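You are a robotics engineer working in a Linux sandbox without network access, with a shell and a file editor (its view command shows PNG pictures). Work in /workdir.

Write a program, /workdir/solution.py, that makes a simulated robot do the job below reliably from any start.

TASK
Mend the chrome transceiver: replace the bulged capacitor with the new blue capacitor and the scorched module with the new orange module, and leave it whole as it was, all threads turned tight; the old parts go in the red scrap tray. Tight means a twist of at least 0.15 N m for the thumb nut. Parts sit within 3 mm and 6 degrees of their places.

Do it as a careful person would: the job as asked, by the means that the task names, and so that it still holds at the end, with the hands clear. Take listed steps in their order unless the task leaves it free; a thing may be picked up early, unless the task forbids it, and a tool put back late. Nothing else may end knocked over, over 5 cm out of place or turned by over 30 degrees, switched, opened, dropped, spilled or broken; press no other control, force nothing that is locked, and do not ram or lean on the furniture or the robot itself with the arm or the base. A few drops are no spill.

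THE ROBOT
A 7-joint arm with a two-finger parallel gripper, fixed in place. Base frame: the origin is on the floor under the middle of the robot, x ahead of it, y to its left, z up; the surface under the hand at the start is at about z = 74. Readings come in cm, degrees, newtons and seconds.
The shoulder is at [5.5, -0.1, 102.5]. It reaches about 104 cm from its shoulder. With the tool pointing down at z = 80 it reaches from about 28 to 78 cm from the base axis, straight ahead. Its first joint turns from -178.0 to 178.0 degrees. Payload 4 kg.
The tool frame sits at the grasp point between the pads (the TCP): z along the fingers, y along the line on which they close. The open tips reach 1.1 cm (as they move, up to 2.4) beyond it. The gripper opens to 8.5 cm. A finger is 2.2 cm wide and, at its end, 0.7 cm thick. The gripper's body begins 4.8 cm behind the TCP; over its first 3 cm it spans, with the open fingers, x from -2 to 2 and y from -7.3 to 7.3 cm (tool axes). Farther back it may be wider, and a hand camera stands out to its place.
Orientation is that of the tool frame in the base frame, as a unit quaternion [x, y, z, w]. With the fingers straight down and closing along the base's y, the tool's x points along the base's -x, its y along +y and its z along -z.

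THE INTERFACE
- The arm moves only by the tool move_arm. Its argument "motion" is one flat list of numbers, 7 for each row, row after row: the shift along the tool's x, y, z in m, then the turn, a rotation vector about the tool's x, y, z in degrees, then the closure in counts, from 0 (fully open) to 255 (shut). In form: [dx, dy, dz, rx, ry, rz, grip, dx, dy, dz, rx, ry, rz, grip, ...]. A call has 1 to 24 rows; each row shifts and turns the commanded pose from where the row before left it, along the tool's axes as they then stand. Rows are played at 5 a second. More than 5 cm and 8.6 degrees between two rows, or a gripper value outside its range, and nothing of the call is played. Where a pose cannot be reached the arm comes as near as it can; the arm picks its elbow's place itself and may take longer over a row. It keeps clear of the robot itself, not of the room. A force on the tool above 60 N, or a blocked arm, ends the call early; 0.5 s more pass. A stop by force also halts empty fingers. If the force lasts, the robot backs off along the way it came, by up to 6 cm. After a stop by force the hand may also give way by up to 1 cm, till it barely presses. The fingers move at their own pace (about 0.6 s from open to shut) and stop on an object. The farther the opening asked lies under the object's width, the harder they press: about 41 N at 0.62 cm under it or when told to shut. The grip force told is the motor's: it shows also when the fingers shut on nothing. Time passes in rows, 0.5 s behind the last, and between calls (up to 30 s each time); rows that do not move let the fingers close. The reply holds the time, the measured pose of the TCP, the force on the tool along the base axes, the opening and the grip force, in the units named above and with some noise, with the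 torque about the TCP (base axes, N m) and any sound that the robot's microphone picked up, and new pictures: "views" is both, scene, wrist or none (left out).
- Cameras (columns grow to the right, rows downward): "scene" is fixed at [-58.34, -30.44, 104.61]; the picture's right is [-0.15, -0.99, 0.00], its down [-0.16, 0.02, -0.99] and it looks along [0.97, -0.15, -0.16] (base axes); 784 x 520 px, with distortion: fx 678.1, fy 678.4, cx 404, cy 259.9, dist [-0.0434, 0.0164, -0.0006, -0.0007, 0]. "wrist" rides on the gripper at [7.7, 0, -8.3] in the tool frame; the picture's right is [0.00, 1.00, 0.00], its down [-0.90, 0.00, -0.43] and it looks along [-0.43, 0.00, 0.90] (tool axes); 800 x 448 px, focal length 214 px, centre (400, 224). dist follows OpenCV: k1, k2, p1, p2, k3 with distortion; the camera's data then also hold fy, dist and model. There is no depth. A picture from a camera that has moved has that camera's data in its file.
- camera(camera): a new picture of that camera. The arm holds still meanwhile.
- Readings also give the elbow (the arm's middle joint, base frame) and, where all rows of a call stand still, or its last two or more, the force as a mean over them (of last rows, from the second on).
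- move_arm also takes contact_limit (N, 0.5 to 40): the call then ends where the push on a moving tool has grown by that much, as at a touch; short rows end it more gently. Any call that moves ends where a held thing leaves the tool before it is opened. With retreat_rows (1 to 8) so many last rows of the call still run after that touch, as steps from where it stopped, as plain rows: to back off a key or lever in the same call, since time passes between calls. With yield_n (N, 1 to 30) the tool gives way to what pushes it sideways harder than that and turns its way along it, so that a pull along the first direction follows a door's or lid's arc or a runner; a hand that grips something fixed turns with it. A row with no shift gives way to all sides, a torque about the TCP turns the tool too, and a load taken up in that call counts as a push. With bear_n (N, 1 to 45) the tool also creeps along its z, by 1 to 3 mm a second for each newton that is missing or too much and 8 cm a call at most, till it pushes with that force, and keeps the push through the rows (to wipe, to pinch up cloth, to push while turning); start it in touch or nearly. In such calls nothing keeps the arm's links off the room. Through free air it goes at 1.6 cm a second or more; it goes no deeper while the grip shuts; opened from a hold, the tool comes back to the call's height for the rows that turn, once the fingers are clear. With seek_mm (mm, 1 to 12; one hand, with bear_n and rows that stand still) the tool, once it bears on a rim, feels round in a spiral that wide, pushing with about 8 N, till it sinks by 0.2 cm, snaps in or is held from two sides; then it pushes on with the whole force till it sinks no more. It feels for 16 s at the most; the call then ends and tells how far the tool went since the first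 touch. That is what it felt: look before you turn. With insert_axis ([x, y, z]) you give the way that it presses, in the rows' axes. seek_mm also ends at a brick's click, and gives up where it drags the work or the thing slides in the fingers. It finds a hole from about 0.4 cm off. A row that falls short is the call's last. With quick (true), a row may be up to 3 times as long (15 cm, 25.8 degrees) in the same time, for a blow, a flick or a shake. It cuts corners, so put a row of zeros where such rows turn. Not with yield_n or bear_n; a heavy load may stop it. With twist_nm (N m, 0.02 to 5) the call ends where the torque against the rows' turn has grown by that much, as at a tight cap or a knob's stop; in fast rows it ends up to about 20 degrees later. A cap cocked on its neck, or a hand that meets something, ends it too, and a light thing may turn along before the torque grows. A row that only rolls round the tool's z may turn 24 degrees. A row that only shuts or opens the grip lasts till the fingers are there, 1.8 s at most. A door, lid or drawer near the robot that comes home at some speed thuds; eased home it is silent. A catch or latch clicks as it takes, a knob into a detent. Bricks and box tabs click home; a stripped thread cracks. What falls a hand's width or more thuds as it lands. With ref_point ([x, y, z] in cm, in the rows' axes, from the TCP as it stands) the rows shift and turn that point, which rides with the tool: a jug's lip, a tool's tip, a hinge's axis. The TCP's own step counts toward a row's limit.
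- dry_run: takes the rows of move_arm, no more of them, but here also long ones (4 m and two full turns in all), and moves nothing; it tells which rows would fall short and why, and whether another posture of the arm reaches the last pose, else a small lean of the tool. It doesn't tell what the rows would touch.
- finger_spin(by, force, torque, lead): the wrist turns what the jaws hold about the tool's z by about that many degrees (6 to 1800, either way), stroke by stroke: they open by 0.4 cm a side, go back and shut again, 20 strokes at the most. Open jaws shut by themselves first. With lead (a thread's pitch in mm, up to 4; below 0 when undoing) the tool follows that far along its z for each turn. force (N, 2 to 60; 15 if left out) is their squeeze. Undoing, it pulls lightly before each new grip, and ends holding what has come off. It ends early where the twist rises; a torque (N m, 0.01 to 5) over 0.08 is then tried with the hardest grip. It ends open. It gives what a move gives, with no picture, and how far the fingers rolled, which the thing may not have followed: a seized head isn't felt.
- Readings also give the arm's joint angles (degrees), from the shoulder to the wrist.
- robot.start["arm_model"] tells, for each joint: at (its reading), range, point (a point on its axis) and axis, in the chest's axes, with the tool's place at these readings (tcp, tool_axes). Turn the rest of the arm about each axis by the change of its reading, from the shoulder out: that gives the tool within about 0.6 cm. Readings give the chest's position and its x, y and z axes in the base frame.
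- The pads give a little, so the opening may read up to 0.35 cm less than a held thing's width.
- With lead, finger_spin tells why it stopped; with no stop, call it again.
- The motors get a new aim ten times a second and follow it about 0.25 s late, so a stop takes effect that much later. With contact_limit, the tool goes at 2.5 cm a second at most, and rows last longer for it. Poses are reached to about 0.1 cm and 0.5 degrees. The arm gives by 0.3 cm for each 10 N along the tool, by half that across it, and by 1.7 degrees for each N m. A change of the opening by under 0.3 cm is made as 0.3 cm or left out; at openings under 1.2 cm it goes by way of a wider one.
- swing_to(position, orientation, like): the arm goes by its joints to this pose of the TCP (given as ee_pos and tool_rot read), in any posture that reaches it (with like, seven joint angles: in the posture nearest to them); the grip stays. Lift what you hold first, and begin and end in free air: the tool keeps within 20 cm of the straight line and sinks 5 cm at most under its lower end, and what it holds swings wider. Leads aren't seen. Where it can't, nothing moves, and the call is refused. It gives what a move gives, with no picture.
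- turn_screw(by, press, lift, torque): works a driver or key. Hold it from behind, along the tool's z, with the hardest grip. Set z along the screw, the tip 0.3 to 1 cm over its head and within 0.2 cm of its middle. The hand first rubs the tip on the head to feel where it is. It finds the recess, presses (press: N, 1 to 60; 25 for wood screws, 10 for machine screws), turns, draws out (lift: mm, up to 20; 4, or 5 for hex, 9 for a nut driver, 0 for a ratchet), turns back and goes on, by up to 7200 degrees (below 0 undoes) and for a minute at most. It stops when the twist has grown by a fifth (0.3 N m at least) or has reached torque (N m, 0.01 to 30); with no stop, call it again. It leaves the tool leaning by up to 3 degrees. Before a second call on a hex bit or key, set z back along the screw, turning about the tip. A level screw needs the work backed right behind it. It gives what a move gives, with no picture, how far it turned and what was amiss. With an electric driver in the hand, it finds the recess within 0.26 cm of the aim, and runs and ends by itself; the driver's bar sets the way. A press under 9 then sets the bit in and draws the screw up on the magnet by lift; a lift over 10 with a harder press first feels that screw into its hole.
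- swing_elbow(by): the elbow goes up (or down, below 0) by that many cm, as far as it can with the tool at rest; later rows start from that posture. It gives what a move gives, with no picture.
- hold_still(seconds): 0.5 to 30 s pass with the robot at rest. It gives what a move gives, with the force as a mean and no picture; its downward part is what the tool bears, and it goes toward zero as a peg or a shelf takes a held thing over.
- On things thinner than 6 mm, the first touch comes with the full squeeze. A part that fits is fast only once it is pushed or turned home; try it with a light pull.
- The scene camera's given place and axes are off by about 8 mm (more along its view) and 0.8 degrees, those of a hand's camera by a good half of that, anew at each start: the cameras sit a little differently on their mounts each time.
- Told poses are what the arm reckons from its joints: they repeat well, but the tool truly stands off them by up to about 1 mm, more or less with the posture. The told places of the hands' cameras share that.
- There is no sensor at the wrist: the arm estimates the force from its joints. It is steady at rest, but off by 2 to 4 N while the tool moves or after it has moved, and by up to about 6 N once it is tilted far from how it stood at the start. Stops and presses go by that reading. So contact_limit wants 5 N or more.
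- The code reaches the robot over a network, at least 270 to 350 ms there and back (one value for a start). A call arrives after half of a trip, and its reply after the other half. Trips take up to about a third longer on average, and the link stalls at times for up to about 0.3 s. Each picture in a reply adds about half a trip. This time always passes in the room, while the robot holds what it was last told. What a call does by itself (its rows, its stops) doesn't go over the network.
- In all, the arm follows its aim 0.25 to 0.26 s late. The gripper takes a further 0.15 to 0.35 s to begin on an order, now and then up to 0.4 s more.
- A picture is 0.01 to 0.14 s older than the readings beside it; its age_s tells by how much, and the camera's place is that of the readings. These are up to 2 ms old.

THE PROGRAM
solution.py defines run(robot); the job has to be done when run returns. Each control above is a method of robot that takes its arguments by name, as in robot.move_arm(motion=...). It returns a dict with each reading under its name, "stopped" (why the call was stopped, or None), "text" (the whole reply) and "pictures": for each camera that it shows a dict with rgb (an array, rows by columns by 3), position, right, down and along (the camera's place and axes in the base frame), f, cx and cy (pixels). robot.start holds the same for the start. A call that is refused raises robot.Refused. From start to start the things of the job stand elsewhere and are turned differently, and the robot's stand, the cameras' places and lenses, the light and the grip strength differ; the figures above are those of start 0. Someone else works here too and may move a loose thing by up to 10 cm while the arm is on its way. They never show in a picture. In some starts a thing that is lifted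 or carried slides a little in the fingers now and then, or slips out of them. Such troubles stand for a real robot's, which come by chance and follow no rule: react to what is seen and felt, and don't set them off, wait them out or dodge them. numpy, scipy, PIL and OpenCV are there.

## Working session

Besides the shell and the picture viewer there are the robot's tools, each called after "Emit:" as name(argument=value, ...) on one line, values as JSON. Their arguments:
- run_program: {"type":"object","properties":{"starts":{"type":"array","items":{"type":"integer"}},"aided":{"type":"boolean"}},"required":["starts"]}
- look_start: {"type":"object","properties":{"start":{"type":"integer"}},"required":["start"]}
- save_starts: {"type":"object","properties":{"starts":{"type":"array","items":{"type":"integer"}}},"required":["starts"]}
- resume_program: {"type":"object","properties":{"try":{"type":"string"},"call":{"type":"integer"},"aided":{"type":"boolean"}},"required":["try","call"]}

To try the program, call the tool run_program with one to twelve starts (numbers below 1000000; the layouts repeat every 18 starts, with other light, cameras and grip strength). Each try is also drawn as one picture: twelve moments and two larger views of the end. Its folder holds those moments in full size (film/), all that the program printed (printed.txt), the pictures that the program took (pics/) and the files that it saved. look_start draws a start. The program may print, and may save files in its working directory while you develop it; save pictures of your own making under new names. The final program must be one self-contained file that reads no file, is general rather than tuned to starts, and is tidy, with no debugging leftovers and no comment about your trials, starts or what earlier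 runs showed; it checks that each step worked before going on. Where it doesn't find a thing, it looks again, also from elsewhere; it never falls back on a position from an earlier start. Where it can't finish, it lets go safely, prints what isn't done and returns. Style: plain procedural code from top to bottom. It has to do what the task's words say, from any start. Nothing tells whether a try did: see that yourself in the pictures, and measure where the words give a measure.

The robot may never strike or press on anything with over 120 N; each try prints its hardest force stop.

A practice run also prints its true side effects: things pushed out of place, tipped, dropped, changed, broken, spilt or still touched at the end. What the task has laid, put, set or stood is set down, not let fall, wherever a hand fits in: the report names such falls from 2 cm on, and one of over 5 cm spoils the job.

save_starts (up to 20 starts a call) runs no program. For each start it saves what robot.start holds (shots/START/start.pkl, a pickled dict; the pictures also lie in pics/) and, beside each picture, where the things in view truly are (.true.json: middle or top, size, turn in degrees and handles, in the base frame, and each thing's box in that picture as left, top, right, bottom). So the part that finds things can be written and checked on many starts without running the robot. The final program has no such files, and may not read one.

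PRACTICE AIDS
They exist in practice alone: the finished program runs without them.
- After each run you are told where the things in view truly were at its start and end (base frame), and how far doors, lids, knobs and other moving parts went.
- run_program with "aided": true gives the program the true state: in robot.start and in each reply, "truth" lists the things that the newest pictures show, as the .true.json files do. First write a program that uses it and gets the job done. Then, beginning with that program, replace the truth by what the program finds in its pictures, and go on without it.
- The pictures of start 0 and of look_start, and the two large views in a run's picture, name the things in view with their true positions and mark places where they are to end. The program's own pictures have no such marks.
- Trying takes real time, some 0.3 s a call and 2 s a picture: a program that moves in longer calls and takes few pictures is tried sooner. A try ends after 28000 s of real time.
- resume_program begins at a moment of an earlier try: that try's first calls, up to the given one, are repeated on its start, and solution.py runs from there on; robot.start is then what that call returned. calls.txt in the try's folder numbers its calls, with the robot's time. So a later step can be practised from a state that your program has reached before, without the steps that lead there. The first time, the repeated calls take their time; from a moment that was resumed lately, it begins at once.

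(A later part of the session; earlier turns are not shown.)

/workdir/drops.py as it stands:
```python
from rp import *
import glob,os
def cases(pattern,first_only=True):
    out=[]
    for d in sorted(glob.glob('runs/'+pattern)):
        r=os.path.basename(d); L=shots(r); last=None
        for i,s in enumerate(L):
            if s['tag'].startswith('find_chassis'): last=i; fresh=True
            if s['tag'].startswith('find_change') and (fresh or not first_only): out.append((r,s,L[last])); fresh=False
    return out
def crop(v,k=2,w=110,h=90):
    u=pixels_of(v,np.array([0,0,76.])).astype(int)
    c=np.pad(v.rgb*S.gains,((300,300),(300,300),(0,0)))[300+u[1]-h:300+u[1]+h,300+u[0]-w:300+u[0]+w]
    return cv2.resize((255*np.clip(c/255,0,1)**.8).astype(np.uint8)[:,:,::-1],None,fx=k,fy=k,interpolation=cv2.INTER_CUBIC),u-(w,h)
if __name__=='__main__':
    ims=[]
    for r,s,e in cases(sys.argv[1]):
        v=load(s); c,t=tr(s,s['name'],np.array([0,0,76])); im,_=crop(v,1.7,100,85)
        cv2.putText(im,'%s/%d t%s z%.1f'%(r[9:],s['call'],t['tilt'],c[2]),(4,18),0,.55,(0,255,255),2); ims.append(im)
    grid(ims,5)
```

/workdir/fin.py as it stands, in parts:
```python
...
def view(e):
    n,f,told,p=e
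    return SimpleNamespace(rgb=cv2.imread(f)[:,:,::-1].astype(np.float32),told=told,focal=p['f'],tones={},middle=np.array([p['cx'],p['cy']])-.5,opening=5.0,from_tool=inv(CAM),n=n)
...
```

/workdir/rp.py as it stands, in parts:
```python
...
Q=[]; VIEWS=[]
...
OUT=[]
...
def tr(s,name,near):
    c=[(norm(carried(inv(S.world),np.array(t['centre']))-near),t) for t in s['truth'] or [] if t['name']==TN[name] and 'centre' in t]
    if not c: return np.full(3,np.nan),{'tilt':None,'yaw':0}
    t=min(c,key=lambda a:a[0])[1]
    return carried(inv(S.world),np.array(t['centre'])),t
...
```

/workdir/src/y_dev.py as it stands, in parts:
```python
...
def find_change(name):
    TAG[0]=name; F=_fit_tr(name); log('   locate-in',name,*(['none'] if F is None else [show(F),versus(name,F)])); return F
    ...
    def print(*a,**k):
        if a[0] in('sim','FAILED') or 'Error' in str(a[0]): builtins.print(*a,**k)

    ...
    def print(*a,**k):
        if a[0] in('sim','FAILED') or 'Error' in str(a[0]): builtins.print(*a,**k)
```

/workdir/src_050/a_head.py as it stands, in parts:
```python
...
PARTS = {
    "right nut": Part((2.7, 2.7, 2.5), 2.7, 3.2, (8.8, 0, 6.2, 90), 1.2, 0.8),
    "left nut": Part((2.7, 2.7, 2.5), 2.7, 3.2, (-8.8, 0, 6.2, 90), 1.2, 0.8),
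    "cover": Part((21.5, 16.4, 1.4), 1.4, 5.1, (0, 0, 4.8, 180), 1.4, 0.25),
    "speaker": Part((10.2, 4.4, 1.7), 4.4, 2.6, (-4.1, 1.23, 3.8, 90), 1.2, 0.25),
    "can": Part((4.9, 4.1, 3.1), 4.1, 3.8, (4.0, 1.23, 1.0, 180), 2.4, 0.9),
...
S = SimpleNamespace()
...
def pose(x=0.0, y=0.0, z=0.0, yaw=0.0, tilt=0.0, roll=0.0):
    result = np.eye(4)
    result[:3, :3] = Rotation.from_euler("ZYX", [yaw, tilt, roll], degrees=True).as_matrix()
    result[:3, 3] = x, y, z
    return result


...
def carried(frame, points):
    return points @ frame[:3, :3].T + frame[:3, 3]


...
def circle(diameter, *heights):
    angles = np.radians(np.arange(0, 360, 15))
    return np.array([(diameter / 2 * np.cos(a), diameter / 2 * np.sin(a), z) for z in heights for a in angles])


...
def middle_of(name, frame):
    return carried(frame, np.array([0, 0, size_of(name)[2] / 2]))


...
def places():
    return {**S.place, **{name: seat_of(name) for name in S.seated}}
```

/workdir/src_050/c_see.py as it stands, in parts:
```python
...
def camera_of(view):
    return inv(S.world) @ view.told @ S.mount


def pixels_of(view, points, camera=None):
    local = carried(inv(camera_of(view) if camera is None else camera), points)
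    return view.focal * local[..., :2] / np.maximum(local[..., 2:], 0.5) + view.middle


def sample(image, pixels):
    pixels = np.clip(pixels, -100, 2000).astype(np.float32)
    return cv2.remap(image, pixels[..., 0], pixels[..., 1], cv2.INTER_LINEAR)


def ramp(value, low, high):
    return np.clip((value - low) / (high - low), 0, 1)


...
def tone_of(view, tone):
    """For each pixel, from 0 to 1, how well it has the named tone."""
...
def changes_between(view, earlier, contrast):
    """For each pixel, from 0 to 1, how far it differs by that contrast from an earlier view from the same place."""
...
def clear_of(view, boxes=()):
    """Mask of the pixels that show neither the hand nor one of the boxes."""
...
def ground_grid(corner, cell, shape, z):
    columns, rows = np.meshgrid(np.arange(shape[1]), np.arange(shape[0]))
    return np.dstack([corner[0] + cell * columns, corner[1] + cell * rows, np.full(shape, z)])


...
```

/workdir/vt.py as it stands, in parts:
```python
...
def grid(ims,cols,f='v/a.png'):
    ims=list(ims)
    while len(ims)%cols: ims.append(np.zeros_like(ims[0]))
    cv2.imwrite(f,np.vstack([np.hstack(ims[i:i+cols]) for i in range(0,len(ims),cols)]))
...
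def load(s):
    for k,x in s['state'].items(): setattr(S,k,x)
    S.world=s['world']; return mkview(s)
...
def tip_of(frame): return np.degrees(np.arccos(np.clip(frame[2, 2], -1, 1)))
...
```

```bash
cd /workdir; cat vt.py | head -60; cat > t33.py <<'EOF'
from drops import *
import vt
def prep(r,s,e):
    S.bare=np.load(f'runs/{r}/bare.npy'); va=load(e); E=va,places(); load(s); S.earlier=E; Q[:]=[s]; VIEWS.clear(); OUT.clear()
if __name__=='__main__':
  for r,s,e in cases(sys.argv[1]):
    prep(r,s,e); t0=time.process_time(); F=find_change(s['name']); c,t=tr(s,s['name'],np.array([0,0,76]))
    print(r,s['call'],s['name'],'true',np.round(c,1),'tilt',t['tilt'],'yaw',t['yaw'],'size',t.get('size'),'|', 'none' if F is None else ('err %s t%.0f'%(np.round(middle_of(s['name'],F)-c,1),tip_of(F))),'%.0fs'%(time.process_time()-t0))
EOF
python t33.py '052_*'
```

```text
# offline vision test support
import json,time,pickle
from ds import *
exec(''.join(open('/workdir/src/'+f).read() for f in ['a_head.py','b_arm.py','c_see.py','d_plan.py']))
S.leftmost=180; S.bench=None; S.aim=np.eye(4); S.seated=set(); S.world=np.eye(4)
np.set_printoptions(suppress=True,precision=2,linewidth=200)
TN={'right nut':'thumb nut','left nut':'thumb nut','cover':'chrome cover','speaker':'loudspeaker','can':'screening can','old capacitor':'bulged capacitor','new capacitor':'blue capacitor','old module':'scorched module','new module':'orange module','tray':'red scrap tray','chassis':'transceiver chassis'}
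def mkview(s):
    pic=dict(s['pic']); pic['rgb']=cv2.imread(s['file'])[:,:,::-1]
    T=s['world']@s['tool']; S.reply=dict(ee_pos=T[:3,3],tool_rot=Rotation.from_matrix(T[:3,:3]).as_quat(),width=s['width'],pictures={'wrist':pic})
    return view_of(S.reply)
def truth_of(truth,name,near=None):
    c=[]
    for t in truth or []:
        if t['name']==TN[name] and 'centre' in t:
            F=pose(*t['centre'],t['yaw']+(90 if name=='speaker' else 0))@pose(z=-t['size'][2]/2)
            if name=='chassis': F=F@pose(0,0.71)
            F=inv(S.world)@F
            if near is not None and abs(wrapped(yaw_of(F)-yaw_of(near)))>90: F=F@pose(yaw=180)
            c.append((0 if near is None else norm(F[:3,3]-near[:3,3]),F,t))
    return min(c,key=lambda a:a[0])[1:] if c else (None,None)
def show(F): return '%.2f %.2f %.2f yaw %.2f'%(*F[:3,3],yaw_of(F))
def err(F,G): return '%5.2f %5.2f %5.2f y%5.2f'%(*(F-G)[:3,3],(yaw_of(F)-yaw_of(G)+90)%180-90)
def draw(view,name,frame,half=None,scale=3,pieces=None,tone='own',reach=2,boxes=()):
    t,p=LOOKS['nut' if name in NUTS else name]; p=pieces or p
    pts,nr=outline_of(view,p,frame); px=pixels_of(view,carried(frame,pts))
    m=clear_of(view,boxes); _,ed,_,_=edges_of(view,p,t if tone=='own' else tone,frame,reach,m)
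    c=((px.min(0)+px.max(0))/2).astype(int); h=half or int((px.max(0)-px.min(0)).max()/2+12)
    im=(255*(view.rgb/255)**0.7*(0.75+0.25*m[...,None])).astype(np.uint8)[:,:,::-1]
    im=np.pad(im,((600,600),(600,600),(0,0)))[600+c[1]-h:600+c[1]+h,600+c[0]-h:600+c[0]+h]
    k=scale*64/h; im=cv2.resize(im,(scale*128,scale*128),interpolation=cv2.INTER_CUBIC)
    for q,col in ((px,(0,255,255)),(ed,(0,0,255))):
        for u in q: cv2.circle(im,tuple(np.round((u-c+h+0.5)*k-0.5).astype(int)),1,col,-1)
    return im
def grid(ims,cols,f='v/a.png'):
    ims=list(ims)
    while len(ims)%cols: ims.append(np.zeros_like(ims[0]))
    cv2.imwrite(f,np.vstack([np.hstack(ims[i:i+cols]) for i in range(0,len(ims),cols)]))
def calib(L,verbose=True):
    S.world=L[0]['world']; S.mount=np.eye(4); S.gains=np.ones(3,np.float32)
    V=[mkview(s) for s in L if s['tag'] in('high','calib','survey')]
    balance_colours(V[0]); t0=time.process_time()
    sc,F=search(V[0],'cover',pose(1,1,78.8),8,range(-12,13,3))
    F,q=fit_outline(V,'cover',F,(12,8,4,2,2),calibrate=True)
    if verbose: print(L[0]['run'],'gains',S.gains,'score %.2f q %.2f'%(sc,q),show(F),'mount',S.mount[:3,3],Rotation.from_matrix(S.mount[:3,:3]).as_rotvec(degrees=True),'%.1fs'%(time.process_time()-t0))
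    return V,F
exec(open('/workdir/src/c_find.py').read())
def load(s):
    for k,x in s['state'].items(): setattr(S,k,x)
    S.world=s['world']; return mkview(s)
def tonepic(v,tone,box,scale=3):
    x0,y0,x1,y1=box
    a=(255*np.clip(v.rgb*S.gains/255,0,1)**0.8).astype(np.uint8)[y0:y1,x0:x1,::-1]; t=np.repeat((255*tone_of(v,tone))[y0:y1,x0:x1,None],3,2).astype(np.uint8)
    return [cv2.resize(i,None,fx=scale,fy=scale,interpolation=cv2.INTER_CUBIC) for i in (a,t)]
def lean_of(frame): return np.degrees(np.arccos(np.clip(abs(frame[2, 2]), 0, 1)))
def tip_of(frame): return np.degrees(np.arccos(np.clip(frame[2, 2], -1, 1)))
def wrapped(angle): return (angle + 180) % 360 - 180
052_start1 136 can true [ 4.5 -2.9 77.1] tilt 163 yaw -146.0 size [4.9, 4.1, 3.1] | err [-0.3 -0.3 -0.1] t90 1s
052_start10 138 can true [ 3.8  3.4 77.4] tilt 36 yaw -128.0 size [4.9, 4.1, 3.1] | err [ 0.1  0.7 -0.4] t90 2s
052_start10 197 can true [ 7.   4.2 77.6] tilt 59 yaw 47.0 size [4.9, 4.1, 3.1] | err [-2.8 -3.  -1. ] t0 2s
052_start11 135 can true [ 7.7  3.3 77.8] tilt 104 yaw 136.0 size [4.9, 4.1, 3.1] | err [-4.2 -2.  -1.3] t0 2s
052_start14 138 can true [ 3.8  5.1 77.3] tilt 101 yaw -56.0 size [4.9, 4.1, 3.1] | err [ 0.3 -3.6 -0.8] t0 2s
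052_start16 137 can true [ 7.3  4.3 77.8] tilt 90 yaw 157.0 size [4.9, 4.1, 3.1] | err [ 0.6 -0.5 -0.8] t90 3s
052_start2 134 can true [ 3.1  5.  77.3] tilt 100 yaw -141.0 size [4.9, 4.1, 3.1] | err [ 0.9 -3.4 -0.8] t0 2s
052_start3 134 can true [ 3.3  1.1 76.8] tilt 6 yaw -135.0 size [4.9, 4.1, 3.1] | err [-0.6  0.  -0.3] t0 2s
052_start3 192 can true [ 3.2  5.1 77.1] tilt 166 yaw -121.0 size [4.9, 4.1, 3.1] | err [ 0.8 -3.8 -0.6] t0 1s
052_start4 138 can true [ 4.   4.5 77.3] tilt 102 yaw -47.0 size [4.9, 4.1, 3.1] | err [-0.1 -3.2 -0.8] t0 1s
052_start5 133 can true [ 3.3  4.4 77.7] tilt 104 yaw -49.0 size [4.9, 4.1, 3.1] | err [-0.7 -2.7 -0.3] t90 1s
052_start7 138 can true [ 4.4  1.9 76.9] tilt 8 yaw -141.0 size [4.9, 4.1, 3.1] | err [ 0.2 -0.6 -0.4] t0 1s
052_start7 197 can true [ 5.  -4.2 77.3] tilt 154 yaw 44.0 size [4.9, 4.1, 3.1] | err [-1.   5.5 -0.8] t0 2s
052_start8 134 can true [ 7.7  0.7 79.5] tilt 35 yaw -135.0 size [4.9, 4.1, 3.1] | err [-4.6  0.4 -2.1] t90 2s
052_start8 204 can true [ 8.6  3.9 77.7] tilt 93 yaw -43.0 size [4.9, 4.1, 3.1] | err [-0.8  0.1 -1.2] t0 1s
052_start9 134 can true [ 3.1  5.2 77.1] tilt 90 yaw -148.0 size [4.9, 4.1, 3.1] | err [-0.1 -0.1 -0.1] t90 1s
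052_start9 212 can true [ 5.3 -2.5 76.8] tilt 8 yaw -133.0 size [4.9, 4.1, 3.1] | err [-0.1 -0.3 -0.2] t0 1s
052_start9 271 can true [ 4.2  4.7 77.3] tilt 101 yaw 48.0 size [4.9, 4.1, 3.1] | err [-0.2 -3.4 -0.8] t0 2s
```

```bash
cd /workdir; grep -h "slipped" runs/0{3[0-9],4[0-9],5[01]}_*/printed.txt 2>/dev/null | sort | uniq -c | sort -rn | head -20; for d in runs/0{44,47,50,51}_*; do n=$(grep -c slipped $d/printed.txt); [ $n -gt 0 ] && echo $d $(grep slipped $d/printed.txt); done; ls runs | sed 's/_.*//' | sort -u | tail -30 | tr '\n' ' '
```

```text
      7 the speaker slipped out of the fingers: trying again
      4 the cover slipped out of the fingers: trying again
      2 the new module slipped out of the fingers: trying again
      2 the new capacitor slipped out of the fingers: trying again
      1 the right nut slipped out of the fingers: trying again
      1 the old module slipped out of the fingers: trying again
      1 the old capacitor slipped out of the fingers: trying again
      1 the left nut slipped out of the fingers: trying again
runs/044_start144 the cover slipped out of the fingers: trying again the new module slipped out of the fingers: trying again
runs/044_start148 the old module slipped out of the fingers: trying again
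runs/044_start152 the speaker slipped out of the fingers: trying again
runs/047_start163 the left nut slipped out of the fingers: trying again
runs/047_start170 the cover slipped out of the fingers: trying again
runs/050_start181 the speaker slipped out of the fingers: trying again the speaker slipped out of the fingers: trying again
runs/051_start187 the speaker slipped out of the fingers: trying again
023 024 025 026 027 028 029 030 031 032 033 034 035 036 037 038 039 040 041 042 043 044 045 046 047 048 049 050 051 052 
```

```bash
cd /workdir; grep -l "slipped" runs/*/printed.txt | while read f; do d=$(dirname $f); dr=$(grep -c DROP $d/log.txt 2>/dev/null); [ "${dr:-0}" = 0 ] && echo $(basename $d) $(grep slipped $f | sed 's/ slipped.*//'); done; ls runs | wc -l; cat t32.py; sed -n 1,400p runs/050_start181/calls.txt | cut -c1-170 | sed -n '125,215p'
```

```text
017_start1 the cover
023_start18 the new module
024_start13 the cover
024_start18 the new module
025_start1 the cover
025_start15 the old capacitor
037_start114 the new capacitor
037_start115 the right nut
041_start127 the speaker
042_start131 the old capacitor
043_start135 the cover
043_start141 the new module
043_start142 the speaker the cover
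044_start144 the cover the new module
044_start148 the old module
044_start152 the speaker
046_start144 the new capacitor the speaker
047_start163 the left nut
047_start170 the cover
050_start181 the speaker the speaker
051_start187 the speaker
214
from fin import *
import vt
exec(open('/workdir/src/e_job.py').read())
run='050_start181'; V,P=setup(run)
def get(n,op=3.7):
    v=view([e for e in P if e[0]==n][0]); v.opening=op; v.aim=hand_pose(0,-6.8,93,90,6); return v
S.shoulder=np.array([5.5,-0.1,102.5]); S.fixtures=[]; S.chassis=pose(z=74); S.pinched_along={}; S.missed=[]; S.kept_for={}
S.seated={'speaker','can','old capacitor','old module'}; S.place={}
S.earlier=get(186,2.4),places(); S.seated.discard('speaker'); S.aim=hand_pose(-4,1,89,90)
vt.travel=lambda g:None; vt.open_to=lambda w:None
for n in (196,207,218):
    vt.snap=lambda:get(n,2.4); S.place['speaker']=pose(-4.1,1.2,74,90)
    F=find_change('speaker'); print(n,show(F),'tip %.0f'%tip_of(F))
    t0=time.process_time()
    g,o=best_grasp('speaker',F,plain_grasps('speaker',F),(3.0,2.0,1.2,.6))
    if g: print('   grasp',show(g.goal),'lean %.0f w %.1f o %.1f cost %.2f room %.2f %.0fs'%(lean_of(g.goal),g.width,o,g.cost,hand_room(g.goal,o,obstacles('speaker')),time.process_time()-t0), 'tips',carried(inv(F)@g.goal,np.array([0,0,2.2]))); S.missed.append(g.goal)
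    st=best_stroke('speaker',F); print('   stroke',st and (show(st[0]),show(st[1])))
125 678.8 s swing_to
126 688.5 s swing_to
127 689.8 s move_arm
128 694.8 s move_arm
129 696.3 s move_arm
130 697.9 s move_arm
131 702.7 s swing_to
132 704.0 s move_arm
133 707.1 s swing_to
134 708.3 s move_arm
135 712.7 s swing_to
136 714.0 s move_arm
137 715.8 s move_arm
138 721.4 s swing_to
139 722.4 s move_arm
140 725.0 s move_arm
141 726.5 s move_arm
142 728.8 s move_arm
143 729.8 s move_arm
144 732.2 s swing_to
145 733.6 s move_arm
146 738.5 s move_arm
147 740.0 s move_arm
148 741.5 s move_arm
149 747.5 s swing_to
150 748.8 s move_arm
151 750.9 s swing_to
152 752.1 s move_arm
153 755.1 s swing_to
154 756.3 s move_arm
155 758.4 s move_arm
156 760.3 s swing_to
157 761.6 s move_arm
158 764.2 s move_arm
159 766.2 s move_arm
160 768.2 s move_arm
161 769.7 s move_arm
162 771.6 s swing_to
163 773.1 s move_arm
164 774.3 s move_arm
165 786.4 s move_arm
166 788.6 s swing_to
167 789.7 s move_arm
168 794.5 s move_arm
169 797.3 s move_arm
170 799.4 s move_arm
171 800.9 s move_arm
172 803.1 s swing_to
173 804.6 s move_arm
174 805.8 s move_arm
175 817.0 s move_arm
176 819.3 s swing_to
177 820.3 s move_arm
178 825.2 s move_arm
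179 827.6 s move_arm
180 830.1 s move_arm
181 831.6 s move_arm
182 833.9 s swing_to
183 835.2 s move_arm
184 836.4 s move_arm
185 849.8 s swing_to
186 850.8 s move_arm
187 852.1 s move_arm
188 862.2 s swing_to
189 863.2 s move_arm
190 864.5 s move_arm
191 880.0 s swing_to
192 881.0 s move_arm
193 882.3 s move_arm
194 895.3 s swing_to
195 896.4 s move_arm
196 897.6 s move_arm
197 911.1 s swing_to
198 912.2 s move_arm
199 913.4 s move_arm
200 923.3 s swing_to
201 924.3 s move_arm
202 925.6 s move_arm
```

```bash
cd /workdir; cat > t34.py <<'EOF'
from t33 import *
from drops import crop
ims=[]
for r,s,e in cases('052_*'):
    prep(r,s,e); v=load(s); earlier,place=S.earlier
    ch=changes_between(v,earlier,0.3)*clear_of(earlier)*(1-tone_of(v,'green'))*(1-tone_of(v,'bare'))
    c,t=tr(s,'can',np.array([0,0,76])); u=pixels_of(v,np.array([4.5,1,76.])).astype(int); w,h=62,72
    def cut(a): return cv2.resize(a[u[1]-h:u[1]+h,u[0]-w:u[0]+w],None,fx=2.4,fy=2.4,interpolation=cv2.INTER_CUBIC)
    a=cut((255*np.clip(v.rgb*S.gains/255,0,1)**.8).astype(np.uint8)[:,:,::-1]); b=cut(np.repeat((255*ch).astype(np.uint8)[...,None],3,2))
    p=(pixels_of(v,c)-u+(w,h))*2.4
    for im in(a,b): cv2.circle(im,tuple(p.astype(int)),4,(0,0,255),-1)
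    cv2.putText(a,'%s/%d t%s z%.1f'%(r[9:],s['call'],t['tilt'],c[2]),(4,18),0,.55,(0,255,255),2); ims+=[a,b]
grid(ims,6)
EOF
python t34.py
```

```text
(no output)
```

View /workdir/v/a.png

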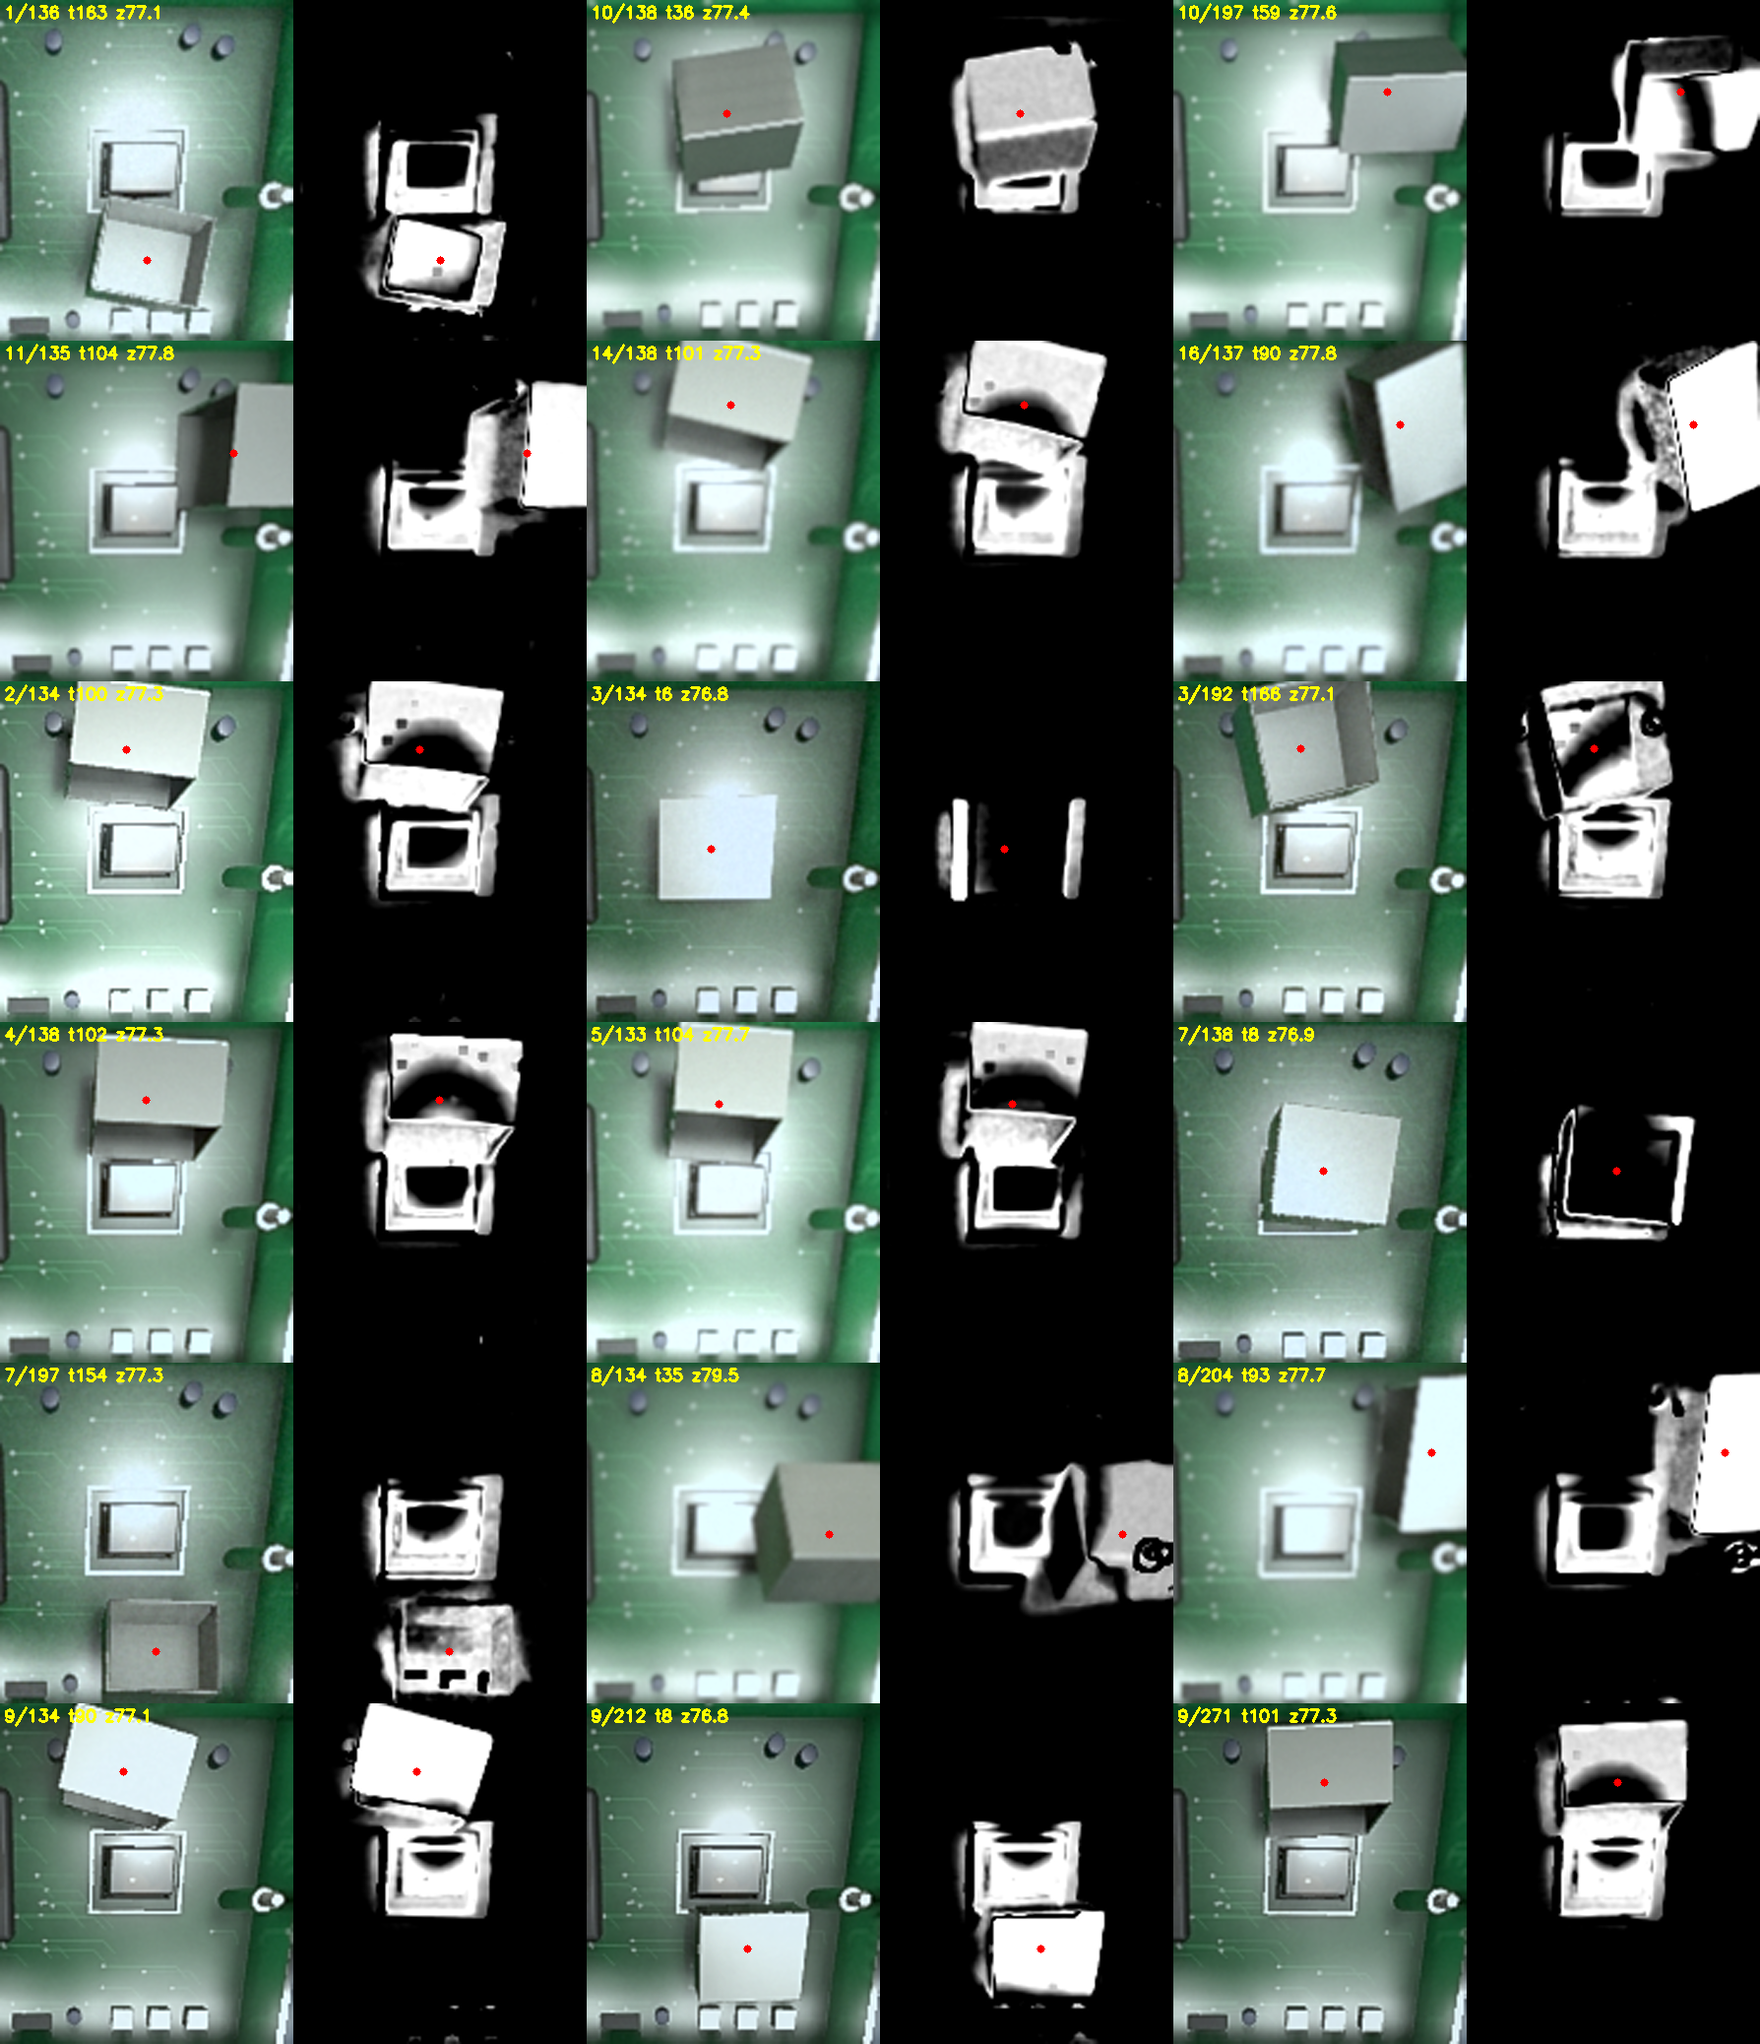

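```bash
cd /workdir; for r in 017_start1 023_start18 024_start13 024_start18 025_start1 025_start15 037_start114 037_start115 041_start127 042_start131 043_start135 043_start141 043_start142 044_start144 044_start148 044_start152 046_start144 047_start163 047_start170; do if [ -f runs/$r/log.txt ]; then echo "== $r"; grep -v "search\|fit \|inhand" runs/$r/log.txt | grep -B4 -m1 "slipped" | cut -c1-190; fi; done
```

```text
== 017_start1
 369 1207.8 move_ -25.95   0.18  82.63 y 180 l  0 w2.60 F[-1  0  0] q3=0  
 370 1210.4 move_ -26.00   0.18  79.07 y 180 l  0 w2.60 F[-1 -1  2] q3=0 {'contact_limit': 6} 
 371 1212.0 move_ -25.99   0.18  79.08 y 180 l  0 w1.39 F[-2 -1  1] q3=-1  
 372 1213.4 move_ -25.96   0.18  88.99 y 180 l  0 w0.00 F[-2 -1  1] q3=-1  STOP
!! take_up the cover slipped out of the fingers
== 023_start18
 305 1144.1 move_  18.97 -15.82  88.97 y   0 l  0 w2.02 F[ 0  0 -1] q3=2  
>> snap_in new module
 306 1145.4 move_  19.01 -15.83  88.97 y   0 l  0 w2.02 F[ 1  0 -2] q3=2 {'views': 'wrist'} 
 307 1153.7 swing   4.79   0.62  88.97 y 173 l  0 w0.00 F[ 1  0 -1] q3=0  STOP heard: thud stopped: the held thing left the tool; the commanded pose is now the measured one
!! snap_in the new module slipped out of the fingers
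== 024_start13
 385 1352.9 move_ -26.00   0.04  82.57 y 180 l  0 w2.60 F[1 0 0] q3=0  
 386 1355.6 move_ -25.99   0.08  79.09 y 180 l  0 w2.60 F[ 1 -1  2] q3=0 {'contact_limit': 6} 
 387 1357.0 move_ -26.01   0.08  79.09 y 180 l  0 w1.40 F[1 0 1] q3=0  
 388 1358.5 move_ -26.04   0.03  89.07 y 180 l  0 w0.00 F[ 0 -1 -2] q3=-1  STOP
!! take_up the cover slipped out of the fingers
== 024_start18
 285 1131.2 move_  13.05 -16.01  88.99 y   0 l  0 w2.02 F[ 2  2 -1] q3=4  
>> snap_in new module
 286 1132.5 move_  13.03 -15.97  89.00 y   0 l  0 w2.02 F[0 1 0] q3=4 {'views': 'wrist'} 
 287 1139.4 swing   7.03  -2.43  89.11 y 138 l  0 w0.00 F[1 1 0] q3=0  STOP stopped: the held thing left the tool; the commanded pose is now the measured one
!! snap_in the new module slipped out of the fingers
== 025_start1
 141  719.9 move_  -0.03  -0.06  88.98 y 180 l  0 w1.39 F[ 0 -1 -2] q3=-1 {'views': 'wrist'} 
 142  722.4 swing -26.06  -0.04  88.93 y 180 l  0 w1.39 F[ 0  0 -1] q3=-1  
 143  723.6 move_ -26.04   0.04  82.62 y 180 l  0 w1.39 F[-1  0  0] q3=-1  
 144  726.7 move_ -26.03   0.01  80.76 y 180 l  0 w0.00 F[-2  0  2] q3=-1 {'contact_limit': 6} STOP
!! park the cover slipped out of the fingers
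== 025_start15
 224  962.1 move_  -4.09   1.14  80.00 y-180 l  0 w1.80 F[-2 -1  0] q3=1   heard: pop
 225  963.3 move_  -4.09   1.18  89.05 y-180 l  0 w1.80 F[0 0 0] q3=1  
 226  964.5 move_  -4.08   1.19  88.98 y-180 l  0 w1.80 F[0 0 0] q3=1 {'views': 'wrist'} 
 227  967.0 swing  -0.06   1.10  89.02 y 160 l  1 w0.00 F[-1  0  1] q3=1  STOP heard: thud stopped: the held thing left the tool; the commanded pose is now the measured one
!! discard the old capacitor slipped out of the fingers
== 037_start114
 106  250.7 move_   5.45 -15.32  89.01 y-169 l 42 w1.77 F[0 0 0] q3=1 {'views': 'wrist'} 
 107  258.1 swing  20.60 -16.93  88.98 y 150 l 48 w1.77 F[ 1 -1 -1] q3=0  
 108  259.3 move_  20.58 -16.93  80.29 y 150 l 48 w1.77 F[ 0  0 -1] q3=-1  
 109  263.1 move_  20.72 -16.96  77.10 y 150 l 48 w0.00 F[-1  0  0] q3=-2 {'contact_limit': 6} STOP
!! park the new capacitor slipped out of the fingers
== 037_start115
>> park right nut
>> free_spot right nut
  89  409.8 move_   8.82   0.10  89.06 y -90 l  0 w2.72 F[ 0 -2  0] q3=-44 {'views': 'wrist'} 
  90  424.5 swing   6.98 -14.57  88.90 y -49 l  0 w0.00 F[-1 -2 -1] q3=2  STOP heard: thud stopped: the held thing left the tool; the commanded pose is now the measured one
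!! park the right nut slipped out of the fingers
== 041_start127
 110  947.7 move_ -12.94 -15.01  88.96 y-180 l  0 w4.40 F[ 2  0 -2] q3=0  
>> insert speaker
 111  948.9 move_ -12.93 -15.02  88.99 y-180 l  0 w4.40 F[ 2  0 -2] q3=0 {'views': 'wrist'} 
 112  951.0 swing -12.31 -12.76  89.11 y 169 l  0 w0.00 F[0 0 0] q3=0  STOP heard: thud stopped: the held thing left the tool; the commanded pose is now the measured one
!! insert the speaker slipped out of the fingers
== 042_start131
>> discard old capacitor
   1 1869.6 swing  14.49  -5.97  88.95 y  90 l  6 w0.00 F[ 1 -2  1] q3=0  
!! discard the old capacitor slipped out of the fingers
== 043_start135
 331 1173.2 move_ -26.05   0.07  82.69 y 180 l  0 w2.60 F[ 1 -1  0] q3=-1  
 332 1175.8 move_ -26.05   0.06  79.06 y 180 l  0 w2.60 F[ 1 -3  0] q3=-1 {'contact_limit': 6} 
 333 1177.5 move_ -26.07   0.07  79.12 y 180 l  0 w1.39 F[ 2 -3  1] q3=-1  
 334 1179.0 move_ -26.05   0.06  88.96 y 180 l  0 w0.00 F[3 0 0] q3=-1  STOP
!! seize the cover slipped out of the fingers
== 043_start141
 318 1172.5 move_   0.40 -13.89  88.94 y  15 l  0 w2.00 F[-1 -2  0] q3=1  
>> snap_in new module
 319 1173.7 move_   0.40 -13.83  88.96 y  15 l  0 w2.00 F[-1 -2  0] q3=1 {'views': 'wrist'} 
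 320 1178.5 swing   1.62  -7.07  89.29 y  74 l  0 w0.00 F[-1 -1  0] q3=0  STOP heard: thud stopped: the held thing left the tool; the commanded pose is now the measured one
!! snap_in the new module slipped out of the fingers
== 043_start142
 158  768.2 move_  -4.09   1.22  80.36 y  90 l  0 w5.41 F[-1 -1  2] q3=1 {'contact_limit': 6} 
 159  770.3 move_  -4.07   1.23  80.43 y  90 l  0 w4.39 F[ 0 -1  0] q3=1  
 160  772.3 move_  -4.04   1.22  82.22 y  90 l  0 w4.39 F[ 0  0 -3] q3=1  
 161  773.3 move_  -4.06   1.24  83.04 y  90 l  0 w0.00 F[-1  1 -1] q3=1  STOP
!! take_out the speaker slipped out of the fingers
== 046_start144
>> park new capacitor
>> free_spot new capacitor
  54  154.8 move_  17.38 -13.70  89.00 y  88 l 35 w1.75 F[ 0  1 -1] q3=1 {'views': 'wrist'} 
  55  156.7 swing  17.19 -14.16  88.91 y  92 l 32 w0.00 F[ 1  1 -1] q3=1  STOP heard: thud stopped: the held thing left the tool; the commanded pose is now the measured one
!! park the new capacitor slipped out of the fingers
```

```bash
cd /workdir; cat > t35.py <<'EOF'
from t33 import *
from itertools import combinations
def edge_maps(view,blur):
    "For eight directions, how plainly an edge runs that way at each pixel."
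    light=np.log(cv2.GaussianBlur(view.rgb,(0,0),0.8)+20)
    gx,gy=(cv2.Sobel(light,cv2.CV_32F,*d)/8 for d in((1,0),(0,1)))
    maps=[]
    for a in np.radians(np.arange(0,180,15)):
        across=abs(gy*np.cos(a)-gx*np.sin(a)).max(axis=2); along=abs(gx*np.cos(a)+gy*np.sin(a)).max(axis=2)
        m=ramp(across-K[0]*along,K[1],K[2]).astype(np.float32)
        maps.append(cv2.GaussianBlur(m,(0,0),blur))
    return np.array(maps)
K=[2.0,0.005,0.03]
def box_edges(size):
    E=[]
    for axis in range(3):
        a,b=np.eye(3)[axis-1],np.eye(3)[axis-2]
        for sa,sb in product((-1,1),(-1,1)):
            E.append(((sa*a+sb*b-np.eye(3)[axis])*size/2,(sa*a+sb*b+np.eye(3)[axis])*size/2,sa*a,sb*b))
    return np.array(E)
def score_boxes(view,maps,size,R,C):
    E=box_edges(size); eye=camera_of(view)[:3,3]
    local=np.einsum('nji,nj->ni',R,eye-C)
    facing=np.einsum('ni,eki->nek',local,E[:,2:])-np.einsum('ei,eki->ek',E[:,0],E[:,2:])
    visible=(facing>0).any(axis=2)
    ends=pixels_of(view,np.einsum('nij,eki->nekj',R.transpose(0,2,1),E[:,:2])+C[:,None,None])
    run=ends[:,:,1]-ends[:,:,0]
    way=np.round(np.arctan2(run[...,1],run[...,0])*len(maps)/np.pi).astype(int)%len(maps)
    pts=np.round(ends[:,:,:1]+np.linspace(.1,.9,6)[:,None]*run[:,:,None]).astype(int)
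    val=maps[way[...,None],np.clip(pts[...,1],0,maps.shape[1]-1),np.clip(pts[...,0],0,maps.shape[2]-1)].mean(axis=2)
    w=visible*norm(run,axis=2)
    return (val*w).sum(1)/w.sum(1),ends,visible
def fit_box(views,size,spot,floor,g):
    size=np.array(size); n=30000
    R=Rotation.random(n,random_state=g); P=np.column_stack([spot+g.uniform(-2.5,2.5,(n,2)),g.uniform(-1,2,n).clip(0)])
    def rate(R,P,maps):
        M=R.as_matrix(); C=np.column_stack([P[:,:2],floor+P[:,2]+abs(M[:,2])@size/2])
        return sum(score_boxes(v,m,size,M,C)[0] for v,m in zip(views,maps))/len(views)-0.02*P[:,2],M,C
    keep=None
    for blur,count,step in((3,600,.3),(2,150,.15),(1,30,.06)):
        maps=[edge_maps(v,blur) for v in views]; sc=rate(R,P,maps)[0]; i=np.argsort(-sc)[:count]; R,P,sc=R[i],P[i],sc[i]
        for _ in range(60):
            R2=Rotation.from_rotvec(g.normal(0,step/3,(count,3)))*R; P2=P+g.normal(0,step,(count,3))*g.uniform(0,1,(count,1)); P2[:,2]=P2[:,2].clip(0,3)
            s2=rate(R2,P2,maps)[0]; up=s2>sc
            R=Rotation.from_quat(np.where(up[:,None],R2.as_quat(),R.as_quat())); P[up]=P2[up]; sc[up]=s2[up]
    sc,M,C=rate(R,P,maps); i=sc.argmax(); F=np.eye(4); F[:3,:3]=M[i]; F[:3,3]=C[i]
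    return sc[i],F@pose(z=-size[2]/2)
def rough(v,name='can'):
    earlier,place=S.earlier
    ch=changes_between(v,earlier,0.3)*clear_of(earlier)*(1-tone_of(v,'green'))*(1-tone_of(v,'bare'))*clear_of(v,[(place[name],5.6,4.8,3.1)])
    grid_=ground_grid((-12,-10),.2,(100,120),77.5); m=cv2.GaussianBlur(sample(ch,pixels_of(v,grid_)),(0,0),8)
    r,c=np.unravel_index(m.argmax(),m.shape); return m.max(),grid_[r,c,:2]
def show_box(v,F,size,r,s,t,extra=''):
    u=pixels_of(v,np.array([5,1,76.])).astype(int); w,h=72,76
    a=cv2.resize((255*np.clip(v.rgb*S.gains/255,0,1)**.8).astype(np.uint8)[u[1]-h:u[1]+h,u[0]-w:u[0]+w,::-1],None,fx=2,fy=2,interpolation=cv2.INTER_CUBIC)
    _,ends,vis=score_boxes(v,np.zeros((12,448,800)),np.array(size),F[None,:3,:3],carried(F,np.array([[0,0,size[2]/2]])))
    for e,k in zip(ends[0],vis[0]):
        if k: cv2.line(a,*[tuple(np.round((p-u+(w,h)+.5)*2-.5).astype(int)) for p in e],(0,0,255),1)
    cv2.putText(a,'%s/%d %s'%(r[9:],s['call'],extra),(4,18),0,.55,(0,255,255),2); return a
if __name__=='__main__':
  ims=[]
  for r,s,e in cases('052_*'):
    prep(r,s,e); v=load(s); c,t=tr(s,'can',np.array([0,0,76])); t0=time.process_time()
    m,spot=rough(v)
    if m<.25: spot=S.earlier[1]['can'][:2,3]
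    sc,F=fit_box([v],PARTS['can'].size,spot,75,np.random.default_rng(0))
    print(r,s['call'],'mass %.2f'%m,'rough err',spot-c[:2],'score %.2f'%sc,'err',middle_of('can',F)-c,'tilt',t['tilt'],'%.0f'%tip_of(F),'%.1fs'%(time.process_time()-t0))
    ims.append(show_box(v,F,PARTS['can'].size,r,s,t,'%.2f'%sc))
  grid(ims,6)
EOF
python t35.py
```

```text
052_start1 136 mass 0.51 rough err [-0.28 -0.07] score 0.81 err [ 0.11 -0.11  1.25] tilt 163 81 3.2s
052_start10 138 mass 0.35 rough err [0.17 1.59] score 0.80 err [ 0.19  1.51 -0.1 ] tilt 36 164 2.6s
052_start10 197 mass 0.40 rough err [ 2.39 -0.61] score 0.84 err [ 0.21 -0.11  0.12] tilt 59 119 2.4s
052_start11 135 mass 0.63 rough err [1.47 0.29] score 0.86 err [ 0.51 -0.03 -0.19] tilt 104 87 2.3s
052_start14 138 mass 0.51 rough err [-0.21  0.85] score 0.92 err [-0.08  0.03 -0.  ] tilt 101 84 2.3s
052_start16 137 mass 0.68 rough err [ 1.11 -0.11] score 0.95 err [ 1.05 -0.39 -0.38] tilt 90 107 2.4s
052_start2 134 mass 0.43 rough err [-0.29  1.01] score 0.86 err [0.15 0.06 0.04] tilt 100 98 3.1s
052_start3 134 mass 0.06 rough err [0.68 0.06] score 0.84 err [ 0.04 -0.12 -0.04] tilt 6 177 3.2s
052_start3 192 mass 0.37 rough err [0.6  1.31] score 0.83 err [-0.36 -0.25  0.77] tilt 166 95 3.4s
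052_start4 138 mass 0.27 rough err [0.56 1.48] score 0.88 err [ 0.33  0.26 -0.09] tilt 102 92 2.4s
052_start5 133 mass 0.33 rough err [0.26 1.79] score 0.84 err [0.14 0.4  0.01] tilt 104 96 2.4s
052_start7 138 mass 0.07 rough err [-0.36 -0.71] score 0.89 err [ 0.25  0.09 -0.2 ] tilt 8 4 2.4s
052_start7 197 mass 0.52 rough err [0.59 0.24] score 0.81 err [-0.13  0.29  2.16] tilt 154 106 2.7s
052_start8 134 mass 0.56 rough err [4.1  0.46] score 0.69 err [ 1.42  0.71 -1.36] tilt 35 91 2.4s
052_start8 204 mass 0.77 rough err [0.98 0.08] score 0.93 err [ 0.64 -0.2   0.03] tilt 93 72 2.4s
052_start9 134 mass 0.62 rough err [-0.06  0.37] score 0.92 err [-0.05  0.25  0.2 ] tilt 90 80 2.4s
052_start9 212 mass 0.58 rough err [ 0.14 -0.52] score 0.85 err [-0.04 -0.29  0.1 ] tilt 8 6 2.4s
052_start9 271 mass 0.39 rough err [0.61 1.14] score 0.88 err [-0.03  0.3  -0.11] tilt 101 90 2.4s
```

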